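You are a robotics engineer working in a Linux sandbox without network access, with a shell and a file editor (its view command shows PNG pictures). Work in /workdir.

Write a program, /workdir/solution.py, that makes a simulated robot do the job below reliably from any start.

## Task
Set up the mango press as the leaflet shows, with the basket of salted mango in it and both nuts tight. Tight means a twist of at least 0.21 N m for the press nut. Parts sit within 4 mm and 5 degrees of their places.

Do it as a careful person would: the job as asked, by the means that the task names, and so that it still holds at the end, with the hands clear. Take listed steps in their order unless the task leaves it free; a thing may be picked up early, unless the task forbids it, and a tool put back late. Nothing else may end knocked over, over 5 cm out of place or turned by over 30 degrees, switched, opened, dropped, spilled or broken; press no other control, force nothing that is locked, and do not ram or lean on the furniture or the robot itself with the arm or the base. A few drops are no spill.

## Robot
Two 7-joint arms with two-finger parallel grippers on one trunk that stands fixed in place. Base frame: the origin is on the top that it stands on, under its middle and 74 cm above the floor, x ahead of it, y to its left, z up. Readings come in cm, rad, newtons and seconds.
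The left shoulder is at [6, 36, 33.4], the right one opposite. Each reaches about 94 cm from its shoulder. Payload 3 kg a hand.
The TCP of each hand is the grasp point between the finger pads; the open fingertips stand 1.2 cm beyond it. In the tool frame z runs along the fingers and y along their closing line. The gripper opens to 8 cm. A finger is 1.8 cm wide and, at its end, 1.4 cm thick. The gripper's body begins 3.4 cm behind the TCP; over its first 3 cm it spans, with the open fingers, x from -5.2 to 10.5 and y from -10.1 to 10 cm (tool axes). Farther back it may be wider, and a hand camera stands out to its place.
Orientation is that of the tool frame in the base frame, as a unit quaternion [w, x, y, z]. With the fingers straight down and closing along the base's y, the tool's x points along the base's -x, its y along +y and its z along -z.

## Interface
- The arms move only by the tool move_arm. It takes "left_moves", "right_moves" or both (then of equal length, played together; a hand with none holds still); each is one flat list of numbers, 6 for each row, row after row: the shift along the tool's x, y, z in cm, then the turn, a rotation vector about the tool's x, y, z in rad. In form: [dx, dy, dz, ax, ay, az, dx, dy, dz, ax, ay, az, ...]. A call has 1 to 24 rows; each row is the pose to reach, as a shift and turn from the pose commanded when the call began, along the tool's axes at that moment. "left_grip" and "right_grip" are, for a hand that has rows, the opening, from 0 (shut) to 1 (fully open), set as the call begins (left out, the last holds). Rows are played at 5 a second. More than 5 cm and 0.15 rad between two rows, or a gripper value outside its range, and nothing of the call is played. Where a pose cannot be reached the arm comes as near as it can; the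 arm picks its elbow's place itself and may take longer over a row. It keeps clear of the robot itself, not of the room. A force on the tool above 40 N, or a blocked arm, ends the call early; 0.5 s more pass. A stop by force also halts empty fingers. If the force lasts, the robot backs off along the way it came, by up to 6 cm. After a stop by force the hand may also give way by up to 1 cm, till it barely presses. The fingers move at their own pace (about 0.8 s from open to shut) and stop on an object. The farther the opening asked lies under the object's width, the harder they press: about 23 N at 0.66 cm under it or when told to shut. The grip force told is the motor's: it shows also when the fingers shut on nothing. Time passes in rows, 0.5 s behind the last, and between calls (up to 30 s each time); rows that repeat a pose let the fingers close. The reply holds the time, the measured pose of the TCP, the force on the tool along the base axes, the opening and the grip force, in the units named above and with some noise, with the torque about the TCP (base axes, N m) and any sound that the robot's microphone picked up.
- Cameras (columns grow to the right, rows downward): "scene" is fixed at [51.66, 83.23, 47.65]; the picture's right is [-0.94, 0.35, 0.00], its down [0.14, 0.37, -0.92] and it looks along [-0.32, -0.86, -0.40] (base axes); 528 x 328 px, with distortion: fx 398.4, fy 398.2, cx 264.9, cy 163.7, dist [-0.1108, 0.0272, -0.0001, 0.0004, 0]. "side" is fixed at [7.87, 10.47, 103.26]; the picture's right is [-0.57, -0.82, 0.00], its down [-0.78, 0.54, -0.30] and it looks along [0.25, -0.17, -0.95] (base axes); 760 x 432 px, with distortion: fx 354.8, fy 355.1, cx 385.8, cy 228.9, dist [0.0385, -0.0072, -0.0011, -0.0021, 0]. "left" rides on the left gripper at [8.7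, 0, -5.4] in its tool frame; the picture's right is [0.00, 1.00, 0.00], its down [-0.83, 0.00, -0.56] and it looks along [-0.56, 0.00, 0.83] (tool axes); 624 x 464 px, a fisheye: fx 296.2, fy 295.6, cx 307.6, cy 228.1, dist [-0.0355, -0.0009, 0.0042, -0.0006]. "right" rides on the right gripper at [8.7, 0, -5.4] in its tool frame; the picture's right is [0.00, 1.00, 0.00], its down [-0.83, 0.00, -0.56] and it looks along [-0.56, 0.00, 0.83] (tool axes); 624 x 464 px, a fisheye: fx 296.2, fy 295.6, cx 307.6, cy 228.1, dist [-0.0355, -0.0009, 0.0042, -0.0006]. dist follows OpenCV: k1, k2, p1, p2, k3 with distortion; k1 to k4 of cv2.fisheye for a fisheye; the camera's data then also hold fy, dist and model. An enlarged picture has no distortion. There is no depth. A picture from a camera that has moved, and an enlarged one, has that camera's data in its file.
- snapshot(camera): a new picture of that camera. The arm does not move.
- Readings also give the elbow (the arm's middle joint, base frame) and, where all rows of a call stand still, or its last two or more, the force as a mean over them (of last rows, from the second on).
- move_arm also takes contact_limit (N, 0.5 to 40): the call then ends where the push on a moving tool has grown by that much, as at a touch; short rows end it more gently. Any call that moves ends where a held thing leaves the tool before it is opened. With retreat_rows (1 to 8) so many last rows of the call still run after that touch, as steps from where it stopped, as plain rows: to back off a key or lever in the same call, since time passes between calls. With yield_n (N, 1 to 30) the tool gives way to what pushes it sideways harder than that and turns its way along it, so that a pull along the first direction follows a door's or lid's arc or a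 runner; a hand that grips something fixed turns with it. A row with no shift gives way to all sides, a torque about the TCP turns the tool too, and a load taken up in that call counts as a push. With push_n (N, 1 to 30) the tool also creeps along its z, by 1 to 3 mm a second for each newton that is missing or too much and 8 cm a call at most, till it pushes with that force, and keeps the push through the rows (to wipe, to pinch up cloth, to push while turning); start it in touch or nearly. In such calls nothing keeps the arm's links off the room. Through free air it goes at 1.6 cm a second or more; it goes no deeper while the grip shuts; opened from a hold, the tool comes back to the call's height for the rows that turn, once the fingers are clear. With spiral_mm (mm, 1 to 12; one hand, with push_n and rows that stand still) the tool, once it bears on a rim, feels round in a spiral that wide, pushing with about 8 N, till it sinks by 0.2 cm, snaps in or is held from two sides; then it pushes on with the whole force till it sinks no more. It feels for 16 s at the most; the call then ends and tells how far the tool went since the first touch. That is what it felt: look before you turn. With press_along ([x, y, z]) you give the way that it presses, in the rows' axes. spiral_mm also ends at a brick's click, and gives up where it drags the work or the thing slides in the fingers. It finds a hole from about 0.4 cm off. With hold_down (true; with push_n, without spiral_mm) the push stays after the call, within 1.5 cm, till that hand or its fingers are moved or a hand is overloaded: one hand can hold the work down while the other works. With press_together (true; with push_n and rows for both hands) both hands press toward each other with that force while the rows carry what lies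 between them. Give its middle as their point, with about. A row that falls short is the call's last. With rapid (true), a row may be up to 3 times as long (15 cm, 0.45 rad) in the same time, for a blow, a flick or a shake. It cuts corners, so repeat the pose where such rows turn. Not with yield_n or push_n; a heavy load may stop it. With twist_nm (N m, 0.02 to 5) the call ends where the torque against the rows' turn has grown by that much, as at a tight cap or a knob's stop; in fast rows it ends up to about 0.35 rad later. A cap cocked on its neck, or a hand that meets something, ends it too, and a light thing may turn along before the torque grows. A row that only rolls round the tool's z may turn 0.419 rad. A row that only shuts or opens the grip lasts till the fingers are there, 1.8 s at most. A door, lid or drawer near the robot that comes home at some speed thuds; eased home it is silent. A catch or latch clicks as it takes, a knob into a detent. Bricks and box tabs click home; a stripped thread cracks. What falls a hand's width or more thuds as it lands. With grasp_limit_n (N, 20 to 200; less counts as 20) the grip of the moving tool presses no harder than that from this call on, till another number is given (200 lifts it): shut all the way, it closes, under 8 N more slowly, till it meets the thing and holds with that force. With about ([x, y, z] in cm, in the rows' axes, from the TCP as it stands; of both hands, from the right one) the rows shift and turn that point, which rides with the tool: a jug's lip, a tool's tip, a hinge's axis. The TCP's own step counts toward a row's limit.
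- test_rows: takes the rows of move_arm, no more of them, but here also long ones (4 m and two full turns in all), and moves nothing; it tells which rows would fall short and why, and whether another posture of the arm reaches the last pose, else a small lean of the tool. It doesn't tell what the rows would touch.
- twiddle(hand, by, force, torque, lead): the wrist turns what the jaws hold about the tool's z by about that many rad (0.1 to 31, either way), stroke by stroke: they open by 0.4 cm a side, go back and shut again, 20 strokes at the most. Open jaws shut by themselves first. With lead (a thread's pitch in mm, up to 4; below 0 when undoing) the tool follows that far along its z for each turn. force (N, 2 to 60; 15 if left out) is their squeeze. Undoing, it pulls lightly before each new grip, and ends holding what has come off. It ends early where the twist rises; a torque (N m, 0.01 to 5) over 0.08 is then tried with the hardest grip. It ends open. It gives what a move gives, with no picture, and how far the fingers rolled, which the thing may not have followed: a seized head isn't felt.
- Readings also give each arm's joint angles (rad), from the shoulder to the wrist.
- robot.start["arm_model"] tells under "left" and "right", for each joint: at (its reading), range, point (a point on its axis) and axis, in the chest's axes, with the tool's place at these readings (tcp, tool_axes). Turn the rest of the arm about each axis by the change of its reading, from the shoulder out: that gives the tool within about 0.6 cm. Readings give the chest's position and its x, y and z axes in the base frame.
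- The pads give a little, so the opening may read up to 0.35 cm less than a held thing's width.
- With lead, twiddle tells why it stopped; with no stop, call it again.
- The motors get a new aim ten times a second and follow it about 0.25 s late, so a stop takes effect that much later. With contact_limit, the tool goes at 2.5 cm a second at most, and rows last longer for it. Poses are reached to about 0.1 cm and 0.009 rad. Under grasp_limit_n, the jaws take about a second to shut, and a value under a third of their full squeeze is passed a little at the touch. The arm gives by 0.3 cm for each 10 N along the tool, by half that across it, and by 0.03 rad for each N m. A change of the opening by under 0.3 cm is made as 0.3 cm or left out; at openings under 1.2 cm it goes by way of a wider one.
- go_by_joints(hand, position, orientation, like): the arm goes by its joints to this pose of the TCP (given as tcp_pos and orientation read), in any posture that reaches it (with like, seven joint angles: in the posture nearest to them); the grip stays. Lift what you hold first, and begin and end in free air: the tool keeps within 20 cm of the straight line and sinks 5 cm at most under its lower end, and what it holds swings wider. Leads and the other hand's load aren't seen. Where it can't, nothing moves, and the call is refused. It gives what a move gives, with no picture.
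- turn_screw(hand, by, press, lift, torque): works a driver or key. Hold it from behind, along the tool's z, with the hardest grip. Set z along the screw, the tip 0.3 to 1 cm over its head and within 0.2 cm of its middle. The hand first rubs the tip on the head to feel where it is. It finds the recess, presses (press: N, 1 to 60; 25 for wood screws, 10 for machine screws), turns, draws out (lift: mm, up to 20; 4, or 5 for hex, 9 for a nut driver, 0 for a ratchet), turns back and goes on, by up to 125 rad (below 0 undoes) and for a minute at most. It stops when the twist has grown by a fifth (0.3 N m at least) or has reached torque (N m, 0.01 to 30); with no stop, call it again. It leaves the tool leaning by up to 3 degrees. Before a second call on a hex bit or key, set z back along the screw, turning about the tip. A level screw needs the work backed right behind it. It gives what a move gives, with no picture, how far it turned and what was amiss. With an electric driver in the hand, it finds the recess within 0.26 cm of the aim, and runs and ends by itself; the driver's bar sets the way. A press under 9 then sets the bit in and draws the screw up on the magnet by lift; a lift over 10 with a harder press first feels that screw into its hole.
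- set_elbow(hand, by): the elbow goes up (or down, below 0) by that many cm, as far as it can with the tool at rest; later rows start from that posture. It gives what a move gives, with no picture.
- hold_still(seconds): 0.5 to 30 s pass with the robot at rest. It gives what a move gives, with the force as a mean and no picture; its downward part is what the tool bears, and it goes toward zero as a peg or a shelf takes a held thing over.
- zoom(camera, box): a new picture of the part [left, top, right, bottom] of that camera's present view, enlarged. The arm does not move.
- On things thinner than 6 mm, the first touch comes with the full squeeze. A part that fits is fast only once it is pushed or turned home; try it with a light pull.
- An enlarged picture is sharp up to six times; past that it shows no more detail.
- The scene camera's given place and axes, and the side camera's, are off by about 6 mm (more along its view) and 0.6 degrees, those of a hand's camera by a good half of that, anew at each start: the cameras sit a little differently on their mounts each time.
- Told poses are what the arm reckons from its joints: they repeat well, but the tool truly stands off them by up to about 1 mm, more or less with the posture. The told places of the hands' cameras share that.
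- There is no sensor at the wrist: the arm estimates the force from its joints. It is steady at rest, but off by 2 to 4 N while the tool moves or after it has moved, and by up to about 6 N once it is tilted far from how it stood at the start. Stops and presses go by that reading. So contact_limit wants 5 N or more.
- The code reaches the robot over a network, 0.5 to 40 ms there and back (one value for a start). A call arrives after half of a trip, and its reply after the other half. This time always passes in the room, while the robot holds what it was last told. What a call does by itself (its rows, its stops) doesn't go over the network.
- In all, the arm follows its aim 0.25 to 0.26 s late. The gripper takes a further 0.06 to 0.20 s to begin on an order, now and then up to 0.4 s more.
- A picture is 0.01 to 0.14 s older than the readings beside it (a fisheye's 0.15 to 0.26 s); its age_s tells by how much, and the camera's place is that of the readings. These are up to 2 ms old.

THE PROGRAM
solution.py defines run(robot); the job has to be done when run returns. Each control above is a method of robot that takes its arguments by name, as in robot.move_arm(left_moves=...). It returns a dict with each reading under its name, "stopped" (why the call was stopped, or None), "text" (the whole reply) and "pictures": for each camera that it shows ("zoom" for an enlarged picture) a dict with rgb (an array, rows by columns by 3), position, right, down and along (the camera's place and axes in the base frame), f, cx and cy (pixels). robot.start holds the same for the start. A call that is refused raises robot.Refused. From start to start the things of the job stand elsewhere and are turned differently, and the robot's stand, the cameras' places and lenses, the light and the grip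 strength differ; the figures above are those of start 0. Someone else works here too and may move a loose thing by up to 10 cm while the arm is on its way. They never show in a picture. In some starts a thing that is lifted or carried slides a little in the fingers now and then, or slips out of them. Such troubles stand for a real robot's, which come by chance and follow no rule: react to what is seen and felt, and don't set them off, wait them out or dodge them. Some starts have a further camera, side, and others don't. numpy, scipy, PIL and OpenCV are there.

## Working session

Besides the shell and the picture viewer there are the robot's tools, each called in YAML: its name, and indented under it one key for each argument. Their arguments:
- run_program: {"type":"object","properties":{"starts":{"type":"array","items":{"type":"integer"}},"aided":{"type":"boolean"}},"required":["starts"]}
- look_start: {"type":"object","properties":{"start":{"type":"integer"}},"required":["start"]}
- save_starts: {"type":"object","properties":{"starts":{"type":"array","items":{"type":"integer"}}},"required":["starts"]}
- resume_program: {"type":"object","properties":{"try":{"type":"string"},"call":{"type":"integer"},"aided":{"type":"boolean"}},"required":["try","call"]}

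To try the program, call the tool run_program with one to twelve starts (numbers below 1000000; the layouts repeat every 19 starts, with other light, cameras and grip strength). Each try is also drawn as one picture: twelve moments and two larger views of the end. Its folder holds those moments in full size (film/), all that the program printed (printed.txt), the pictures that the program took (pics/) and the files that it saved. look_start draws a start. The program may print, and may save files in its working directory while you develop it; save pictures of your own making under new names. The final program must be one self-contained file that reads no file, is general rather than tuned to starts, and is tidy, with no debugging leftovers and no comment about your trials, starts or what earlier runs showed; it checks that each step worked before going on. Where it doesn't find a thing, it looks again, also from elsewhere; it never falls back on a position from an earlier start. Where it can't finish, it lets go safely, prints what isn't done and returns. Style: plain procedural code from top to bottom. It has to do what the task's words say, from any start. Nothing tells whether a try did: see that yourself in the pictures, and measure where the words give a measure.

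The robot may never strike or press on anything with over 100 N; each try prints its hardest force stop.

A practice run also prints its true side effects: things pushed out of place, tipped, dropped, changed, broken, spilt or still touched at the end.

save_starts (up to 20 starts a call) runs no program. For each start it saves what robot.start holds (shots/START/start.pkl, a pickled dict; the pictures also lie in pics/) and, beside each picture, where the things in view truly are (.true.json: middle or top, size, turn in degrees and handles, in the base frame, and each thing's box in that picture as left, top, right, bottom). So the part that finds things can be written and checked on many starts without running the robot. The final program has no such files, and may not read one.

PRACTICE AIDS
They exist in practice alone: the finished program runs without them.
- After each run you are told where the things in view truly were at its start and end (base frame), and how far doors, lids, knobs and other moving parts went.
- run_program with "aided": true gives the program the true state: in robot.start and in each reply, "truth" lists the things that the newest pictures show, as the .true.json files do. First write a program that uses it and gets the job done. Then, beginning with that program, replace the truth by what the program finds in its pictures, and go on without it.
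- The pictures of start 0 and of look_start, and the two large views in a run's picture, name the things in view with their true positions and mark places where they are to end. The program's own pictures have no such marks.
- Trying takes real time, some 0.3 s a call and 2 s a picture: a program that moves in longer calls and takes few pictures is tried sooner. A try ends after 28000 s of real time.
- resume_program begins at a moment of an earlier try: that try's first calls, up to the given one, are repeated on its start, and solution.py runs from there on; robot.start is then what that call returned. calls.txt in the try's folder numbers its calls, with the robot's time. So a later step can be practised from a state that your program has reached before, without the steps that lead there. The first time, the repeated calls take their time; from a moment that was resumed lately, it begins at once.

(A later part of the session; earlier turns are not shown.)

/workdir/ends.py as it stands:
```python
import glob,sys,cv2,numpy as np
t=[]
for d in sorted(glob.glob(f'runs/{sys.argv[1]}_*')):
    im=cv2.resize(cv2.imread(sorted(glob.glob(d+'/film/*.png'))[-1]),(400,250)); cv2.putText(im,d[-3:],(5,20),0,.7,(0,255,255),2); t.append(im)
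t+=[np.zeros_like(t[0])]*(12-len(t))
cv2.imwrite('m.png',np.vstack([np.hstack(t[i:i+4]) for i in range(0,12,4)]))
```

run_program:
  starts: [200,201,202,203,204,205,206,207,208,209]

```text
start 200: the program ran to its end; ended at 1092 s after 655 calls; force stops 0; side effects: none; picture: runs/089_start200/film.png
truly, at the start (base frame, cm): brine dish middle [38.2, 22.8, 2.1], turned -90.0 degrees; mango basket middle [38.8, -16.2, 4.3], turned -90.0 degrees; pressing plate middle [26.7, 23.2, 2.3], turned -23.0 degrees; pressure block middle [31.5, 33.4, 3.5], turned 51.0 degrees; press bar middle [23.8, -18.9, 1.6], turned -90.0 degrees; press nut middle [39.4, -23.5, 1.5], turned -87.0 degrees; press nut middle [34.3, -27.3, 1.5], turned 17.0 degrees; mango press leaflet middle [60.9, -3.4, 13.3], turned -92.0 degrees; press bed middle [33.0, 3.3, 8.6], turned -90.0 degrees; press work board middle [33.0, 3.3, 0.4], turned -90.0 degrees
truly, at the end (base frame, cm): brine dish middle [33.0, 3.2, 4.2], turned -121.0 degrees; mango basket middle [33.0, 3.3, 6.8], turned -93.0 degrees; pressing plate middle [33.1, 3.2, 10.0], turned -14.0 degrees; pressure block middle [33.1, 3.2, 12.0], turned 61.0 degrees; press bar middle [33.0, 3.2, 14.6], turned -90.0 degrees; press nut middle [33.0, 11.1, 16.1], turned -33.0 degrees; press nut middle [32.9, -4.5, 16.1], turned -3.0 degrees; mango press leaflet middle [60.9, -3.4, 13.3], turned -92.0 degrees
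Trying the basket again: the basket has been moved.
The mango press is set up, and both nuts are tight.

start 201: the program ran to its end; ended at 1216 s after 716 calls; force stops 0; side effects: none; picture: runs/089_start201/film.png
truly, at the start (base frame, cm): brine dish middle [38.2, 22.8, 2.1], turned -90.0 degrees; mango basket middle [38.8, -16.2, 4.3], turned -90.0 degrees; pressing plate middle [21.6, 28.7, 2.3], turned -34.0 degrees; pressure block middle [35.7, 32.5, 3.5], turned 153.0 degrees; press bar middle [23.8, -18.9, 1.6], turned -90.0 degrees; press nut middle [37.7, -23.8, 1.5], turned -67.0 degrees; press nut middle [30.5, -25.7, 1.5], turned -90.0 degrees; mango press leaflet middle [58.7, 5.7, 13.3], turned -96.0 degrees; press bed middle [33.0, 3.3, 8.6], turned -90.0 degrees
truly, at the end (base frame, cm): brine dish middle [33.0, 3.3, 4.2], turned -120.0 degrees; mango basket middle [33.1, 3.3, 6.8], turned -89.0 degrees; pressing plate middle [33.1, 3.2, 10.0], turned -41.0 degrees; pressure block middle [33.1, 3.2, 12.0], turned 177.0 degrees; press bar middle [33.1, 3.3, 14.6], turned -90.0 degrees; press nut middle [33.0, -4.5, 16.1], turned -18.0 degrees; press nut middle [33.1, 11.1, 16.1], turned -101.0 degrees; mango press leaflet middle [58.7, 5.7, 13.3], turned -96.0 degrees
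Trying the plate again: while lifting the plate: stopped in row 4 (right hand): the held thing left the tool.
Trying the block again: while lifting the block: stopped in row 12 (right hand): the held thing left the tool.
Trying the block again: the block has been moved.
Trying the block again: the block had to be put in the open first.
Trying the block again: the block had to be put in the open first.
Trying the block again: the block has been moved.
Trying the nut again: while lifting the nut: stopped in row 4 (right hand): the held thing left the tool.
The mango press is set up, and both nuts are tight.

start 202: the program ran to its end; ended at 1263 s after 768 calls; force stops 0; side effects: none; picture: runs/089_start202/film.png
truly, at the start (base frame, cm): brine dish middle [38.2, 22.8, 2.1], turned -90.0 degrees; mango basket middle [38.8, -16.2, 4.3], turned -90.0 degrees; pressing plate middle [23.4, 20.7, 2.3], turned -173.0 degrees; pressure block middle [35.0, 33.3, 3.5], turned 157.0 degrees; press bar middle [21.7, -26.1, 1.6], turned -48.0 degrees; press nut middle [23.9, -10.8, 1.5], turned 155.0 degrees; press nut middle [39.2, -25.6, 1.5], turned 177.0 degrees; mango press leaflet middle [58.2, 11.3, 13.3], turned -93.0 degrees; press bed middle [33.0, 3.3, 8.6], turned -90.0 degrees; press work board middle [33.0, 3.3, 0.4], turned -90.0 degrees
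truly, at the end (base frame, cm): brine dish middle [33.0, 3.4, 4.2], turned -122.0 degrees; mango basket middle [33.2, 3.4, 6.8], turned -94.0 degrees; pressing plate middle [33.2, 3.3, 10.0], turned -148.0 degrees; pressure block middle [33.2, 3.3, 12.0], turned 166.0 degrees; press bar middle [33.1, 3.3, 14.6], turned -91.0 degrees; press nut middle [33.1, 11.1, 16.1], turned 146.0 degrees; press nut middle [32.9, -4.5, 16.1], turned -131.0 degrees; mango press leaflet middle [58.2, 11.3, 13.3], turned -93.0 degrees
Trying the basket again: while lifting the basket: stopped in row 7 (right hand): the held thing left the tool.
Trying the bar again: the bar had to be put in the open first.
Trying the nut again: while bringing the nut to the press: stopped in row 3 (right hand): the held thing left the tool.
Trying the nut again: the nut has been moved.
Trying the nut again: while lifting the nut: stopped in row 13 (right hand): the held thing left the tool.
The mango press is set up, and both nuts are tight.

start 203: the program ran to its end; ended at 1006 s after 582 calls; force stops 0; side effects: none; picture: runs/089_start203/film.png
truly, at the start (base frame, cm): brine dish middle [33.2, 22.8, 2.1], turned -90.0 degrees; mango basket middle [33.8, -16.2, 4.3], turned -90.0 degrees; pressing plate middle [21.0, 21.8, 2.3], turned -90.0 degrees; pressure block middle [32.0, 32.7, 3.5], turned -116.0 degrees; press bar middle [18.8, -18.9, 1.6], turned -90.0 degrees; press nut middle [33.3, -26.8, 1.5], turned 42.0 degrees; press nut middle [17.1, -2.5, 1.5], turned -106.0 degrees; mango press leaflet middle [53.8, -8.0, 13.3], turned -89.0 degrees; press bed middle [28.0, 3.3, 8.6], turned -90.0 degrees; press work board middle [28.0, 3.3, 0.4],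 turned -90.0 degrees
truly, at the end (base frame, cm): brine dish middle [27.9, 3.4, 4.2], turned -123.0 degrees; mango basket middle [27.9, 3.3, 6.8], turned -62.0 degrees; pressing plate middle [27.9, 3.3, 10.0], turned -66.0 degrees; pressure block middle [27.8, 3.3, 12.0], turned -122.0 degrees; press bar middle [27.9, 3.2, 14.6], turned -91.0 degrees; press nut middle [28.1, 11.1, 16.1], turned -41.0 degrees; press nut middle [27.8, -4.5, 16.1], turned -54.0 degrees; mango press leaflet middle [53.8, -8.0, 13.3], turned -89.0 degrees
The mango press is set up, and both nuts are tight.

start 204: the program ran to its end; ended at 3047 s after 1390 calls; force stops 0; side effects: none; picture: runs/089_start204/film.png
truly, at the start (base frame, cm): brine dish middle [38.2, 22.8, 2.1], turned -90.0 degrees; mango basket middle [37.4, -14.4, 4.3], turned -169.0 degrees; pressing plate middle [21.8, 23.0, 2.3], turned 33.0 degrees; pressure block middle [21.2, 13.2, 3.5], turned -67.0 degrees; press bar middle [23.8, -18.9, 1.6], turned -90.0 degrees; press nut middle [30.0, -13.2, 1.5], turned -90.0 degrees; press nut middle [36.2, -24.8, 1.5], turned 3.0 degrees; mango press leaflet middle [60.2, 10.0, 13.3], turned -89.0 degrees; press bed middle [33.0, 3.3, 8.6], turned -90.0 degrees; press work board middle [33.0, 3.3, 0.4], turned -90.0 degrees
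truly, at the end (base frame, cm): brine dish middle [33.0, 3.3, 4.2], turned -122.0 degrees; mango basket middle [33.0, 3.3, 6.8], turned -169.0 degrees; pressing plate middle [33.0, 3.3, 10.0], turned 28.0 degrees; pressure block middle [18.0, 13.5, 2.3], turned -97.0 degrees; press bar middle [23.8, -18.9, 1.6], turned -90.0 degrees; press nut middle [30.0, -13.2, 1.5], turned -90.0 degrees; press nut middle [36.2, -24.8, 1.5], turned 3.0 degrees; mango press leaflet middle [60.2, 10.0, 13.3], turned -89.0 degrees
Trying the block again: while lifting the block: stopped in row 11 (right hand): the held thing left the tool.
Trying the block again: the block has been moved.
Trying the block again: the block is no longer where it was.
Trying the block again: the block is no longer where it was.
Trying the block again: the block is no longer where it was.
Trying the block again: the block is no longer where it was.
Trying the block again: the block is no longer where it was.
Trying the block again: the block has been moved.
Trying the block again: the block is no longer where it was.
Trying the block again: the block is no longer where it was.
Trying the block again: the block is no longer where it was.
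Trying the block again: the block has been moved.
Trying the block again: the block is no longer where it was.
Trying the block again: the block has been moved.
Trying the block again: the block has been moved.
Trying the block again: the block is no longer where it was.
Trying the block again: the block has been moved.
Trying the block again: the block is no longer where it was.
Trying the block again: the block has been moved.
Trying the block again: the block is no longer where it was.
Trying the block again: the block is no longer where it was.
Trying the block again: the block has been moved.
Trying the block again: the block is no longer where it was.
Trying the block again: the block is no longer where it was.
Stopped: the block is no longer where it was. Not done: block, bar, nut, nut.

start 205: the program ran to its end; ended at 1056 s after 605 calls; force stops 0; side effects: none; picture: runs/089_start205/film.png
truly, at the start (base frame, cm): brine dish middle [33.2, 17.8, 2.1], turned -90.0 degrees; mango basket middle [33.8, -21.2, 4.3], turned -90.0 degrees; pressing plate middle [21.0, 16.8, 2.3], turned -90.0 degrees; pressure block middle [20.0, 24.3, 3.5], turned -76.0 degrees; press bar middle [18.8, -23.9, 1.6], turned -90.0 degrees; press nut middle [18.0, 1.6, 1.5], turned 104.0 degrees; press nut middle [24.5, -32.1, 1.5], turned 87.0 degrees; mango press leaflet middle [55.2, 6.1, 13.3], turned -89.0 degrees
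truly, at the end (base frame, cm): brine dish middle [27.8, -1.6, 4.2], turned -122.0 degrees; mango basket middle [27.8, -1.7, 6.8], turned -62.0 degrees; pressing plate middle [27.9, -1.7, 10.0], turned -66.0 degrees; pressure block middle [27.9, -1.7, 12.0], turned -83.0 degrees; press bar middle [27.8, -1.7, 14.6], turned -91.0 degrees; press nut middle [27.7, -9.5, 16.1], turned 16.0 degrees; press nut middle [28.0, 6.1, 16.1], turned 67.0 degrees; mango press leaflet middle [55.2, 6.1, 13.3], turned -89.0 degrees
The mango press is set up, and both nuts are tight.

start 206: the program ran to its end; ended at 1072 s after 644 calls; force stops 0; side effects: none; picture: runs/089_start206/film.png
truly, at the start (base frame, cm): brine dish middle [38.4, 22.0, 2.1], turned 11.0 degrees; mango basket middle [38.8, -16.2, 4.3], turned -90.0 degrees; pressing plate middle [23.4, 21.2, 2.3], turned -5.0 degrees; pressure block middle [21.9, 10.6, 3.5], turned 175.0 degrees; press bar middle [23.8, -18.9, 1.6], turned -90.0 degrees; press nut middle [30.0, -13.2, 1.5], turned -90.0 degrees; press nut middle [29.8, -21.4, 1.5], turned -150.0 degrees; mango press leaflet middle [60.6, -4.5, 13.3], turned -92.0 degrees
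truly, at the end (base frame, cm): brine dish middle [33.0, 3.3, 4.2], turned 40.0 degrees; mango basket middle [33.0, 3.4, 6.8], turned -93.0 degrees; pressing plate middle [33.1, 3.3, 10.0], turned 4.0 degrees; pressure block middle [33.0, 3.3, 12.0], turned -138.0 degrees; press bar middle [33.0, 3.3, 14.6], turned -91.0 degrees; press nut middle [32.9, -4.5, 16.1], turned -97.0 degrees; press nut middle [33.1, 11.1, 16.1], turned -161.0 degrees; mango press leaflet middle [60.6, -4.5, 13.3], turned -92.0 degrees
Trying the basket again: while lifting the basket: stopped in row 5 (right hand): the held thing left the tool.
Trying the basket again: while lifting the basket: stopped in row 7 (right hand): the held thing left the tool.
Trying the block again: while lifting the block: stopped in row 4 (right hand): the held thing left the tool.
The mango press is set up, and both nuts are tight.

start 207: the program ran to its end; ended at 1238 s after 733 calls; force stops 0; side effects: none; picture: runs/089_start207/film.png
truly, at the start (base frame, cm): brine dish middle [33.2, 12.8, 2.1], turned -90.0 degrees; mango basket middle [33.8, -26.2, 4.3], turned -90.0 degrees; pressing plate middle [17.0, 18.1, 2.3], turned -179.0 degrees; pressure block middle [32.9, 23.5, 3.5], turned 46.0 degrees; press bar middle [18.8, -28.9, 1.6], turned -90.0 degrees; press nut middle [23.7, -26.8, 1.5], turned -123.0 degrees; press nut middle [23.4, -32.7, 1.5], turned -110.0 degrees; mango press leaflet middle [54.1, -7.9, 13.3], turned -91.0 degrees; press bed middle [28.0, -6.7, 8.6], turned -90.0 degrees; press work board middle [28.0, -6.7, 0.4], turned -90.0 degrees
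truly, at the end (base frame, cm): brine dish middle [27.9, -6.5, 4.2], turned -104.0 degrees; mango basket middle [27.9, -6.6, 6.8], turned -62.0 degrees; pressing plate middle [28.0, -6.6, 10.0], turned 175.0 degrees; pressure block middle [28.1, -6.6, 12.0], turned 40.0 degrees; press bar middle [28.0, -6.6, 14.6], turned 89.0 degrees; press nut middle [28.1, 1.3, 16.1], turned -137.0 degrees; press nut middle [27.7, -14.3, 16.1], turned -66.0 degrees; mango press leaflet middle [54.1, -7.9, 13.3], turned -91.0 degrees
Trying the bar again: the bar had to be put in the open first.
Trying the bar again: while bringing the bar to the press: stopped in row 6 (right hand): the held thing left the tool.
Trying the bar again: the bar has been moved.
Trying the nut again: while reaching for the nut: the arm fell short.
The mango press is set up, and both nuts are tight.

start 208: the program ran to its end; ended at 996 s after 576 calls; force stops 0; side effects: none; picture: runs/089_start208/film.png
truly, at the start (base frame, cm): brine dish middle [33.2, 27.8, 2.1], turned -90.0 degrees; mango basket middle [33.7, -9.5, 4.3], turned -111.0 degrees; pressing plate middle [22.2, 24.8, 2.3], turned -76.0 degrees; pressure block middle [31.6, 37.1, 3.5], turned -137.0 degrees; press bar middle [17.3, -17.4, 1.6], turned 109.0 degrees; press nut middle [25.0, -12.5, 1.5], turned -75.0 degrees; press nut middle [31.4, -22.1, 1.5], turned 158.0 degrees; mango press leaflet middle [55.3, 9.6, 13.3], turned -90.0 degrees; press bed middle [28.0, 8.3, 8.6], turned -90.0 degrees; press work board middle [28.0, 8.3, 0.4], turned -90.0 degrees
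truly, at the end (base frame, cm): brine dish middle [28.0, 8.4, 4.2], turned -77.0 degrees; mango basket middle [27.9, 8.4, 6.8], turned -35.0 degrees; pressing plate middle [27.9, 8.3, 10.0], turned -37.0 degrees; pressure block middle [27.9, 8.3, 12.0], turned -142.0 degrees; press bar middle [27.9, 8.3, 14.6], turned 89.0 degrees; press nut middle [27.8, 0.5, 16.1], turned -91.0 degrees; press nut middle [28.0, 16.1, 16.1], turned -138.0 degrees; mango press leaflet middle [55.3, 9.6, 13.3], turned -90.0 degrees
The mango press is set up, and both nuts are tight.

start 209: the program ran to its end; ended at 967 s after 570 calls; force stops 0; side effects: none; picture: runs/089_start209/film.png
truly, at the start (base frame, cm): brine dish middle [38.2, 22.8, 2.1], turned -90.0 degrees; mango basket middle [38.8, -16.2, 4.3], turned -90.0 degrees; pressing plate middle [26.0, 23.5, 2.3], turned 113.0 degrees; pressure block middle [41.0, 32.1, 3.5], turned -174.0 degrees; press bar middle [23.8, -18.9, 1.6], turned -90.0 degrees; press nut middle [28.8, -26.6, 1.5], turned 44.0 degrees; press nut middle [41.6, -27.4, 1.5], turned -121.0 degrees; mango press leaflet middle [58.2, 4.0, 13.3], turned -86.0 degrees; press bed middle [33.0, 3.3, 8.6], turned -90.0 degrees; press work board middle [33.0, 3.3, 0.4], turned -90.0 degrees
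truly, at the end (base frame, cm): brine dish middle [32.9, 3.2, 4.2], turned -122.0 degrees; mango basket middle [33.0, 3.2, 6.8], turned -90.0 degrees; pressing plate middle [33.0, 3.2, 10.0], turned 122.0 degrees; pressure block middle [33.0, 3.3, 12.0], turned 151.0 degrees; press bar middle [33.0, 3.2, 14.6], turned -90.0 degrees; press nut middle [33.0, 11.1, 16.1], turned 37.0 degrees; press nut middle [32.9, -4.5, 16.1], turned -63.0 degrees; mango press leaflet middle [58.2, 4.0, 13.3], turned -86.0 degrees
The mango press is set up, and both nuts are tight.
```

```bash
cd /workdir; cmp solution.py final_v7.py && echo same; cmp solution.py runs/089_start209/solution.py && echo "same as last run"; python3 ends.py 089; ls runs/089_start204/film | tail -4; grep -n "open(\|pickle\|truth" solution.py | head
```

```text
same
same as last run
08_1670s.png
09_2064s.png
10_2827s.png
11_3047s.png
```

View /workdir/m.png

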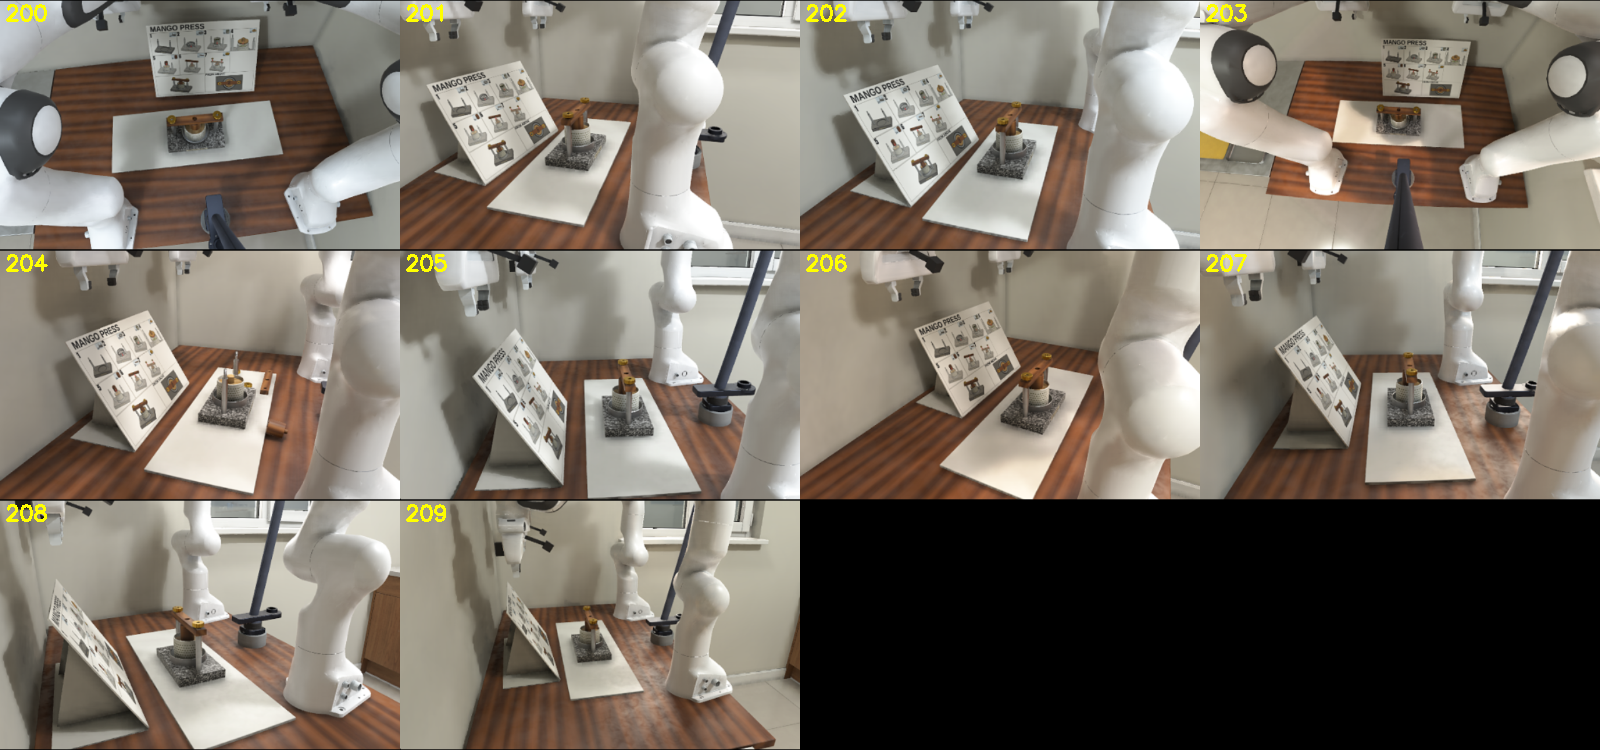

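View /workdir/runs/089_start204/film.png

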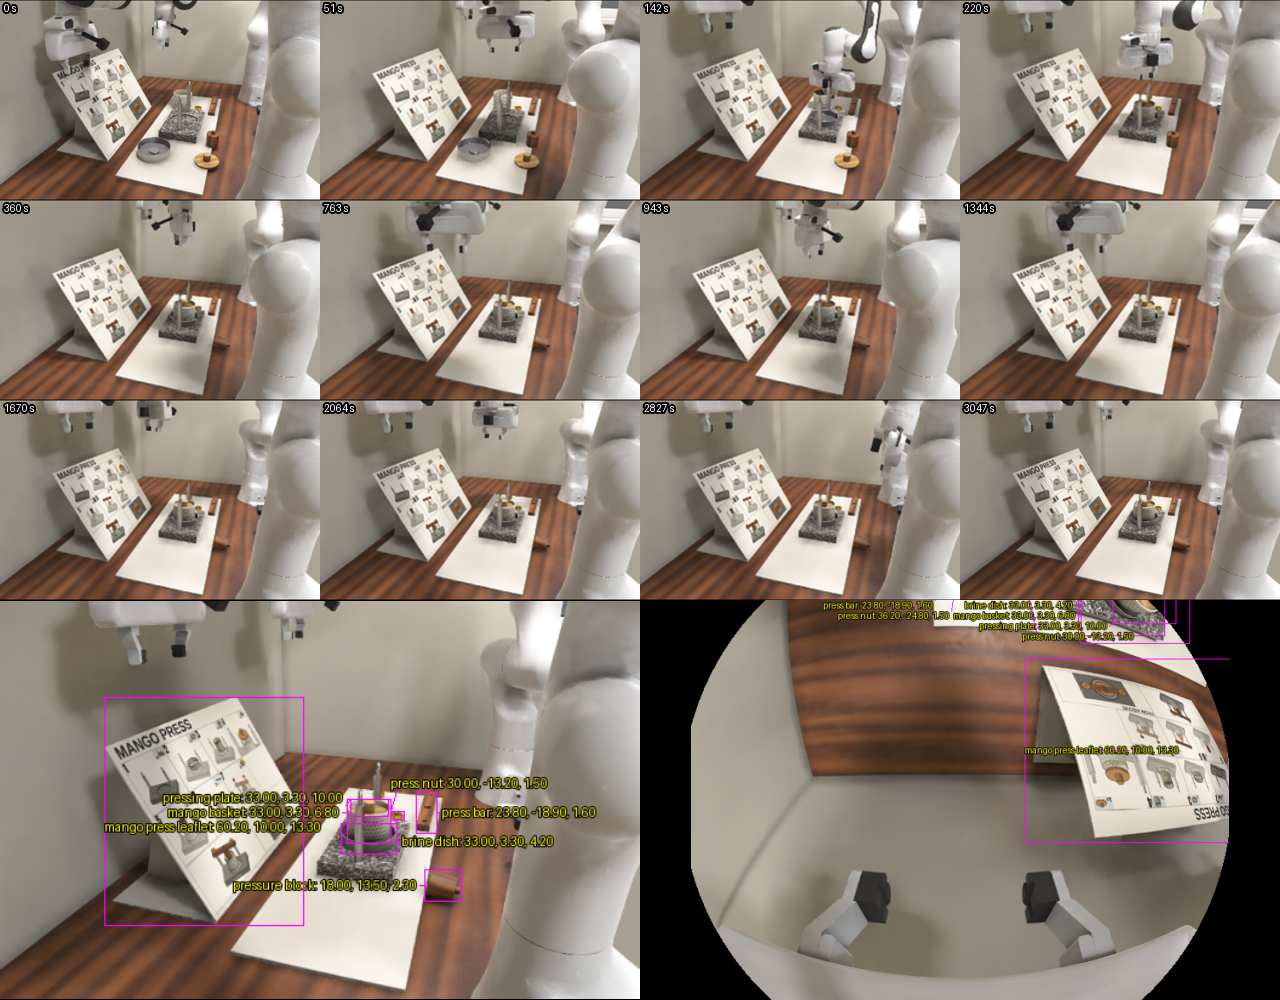

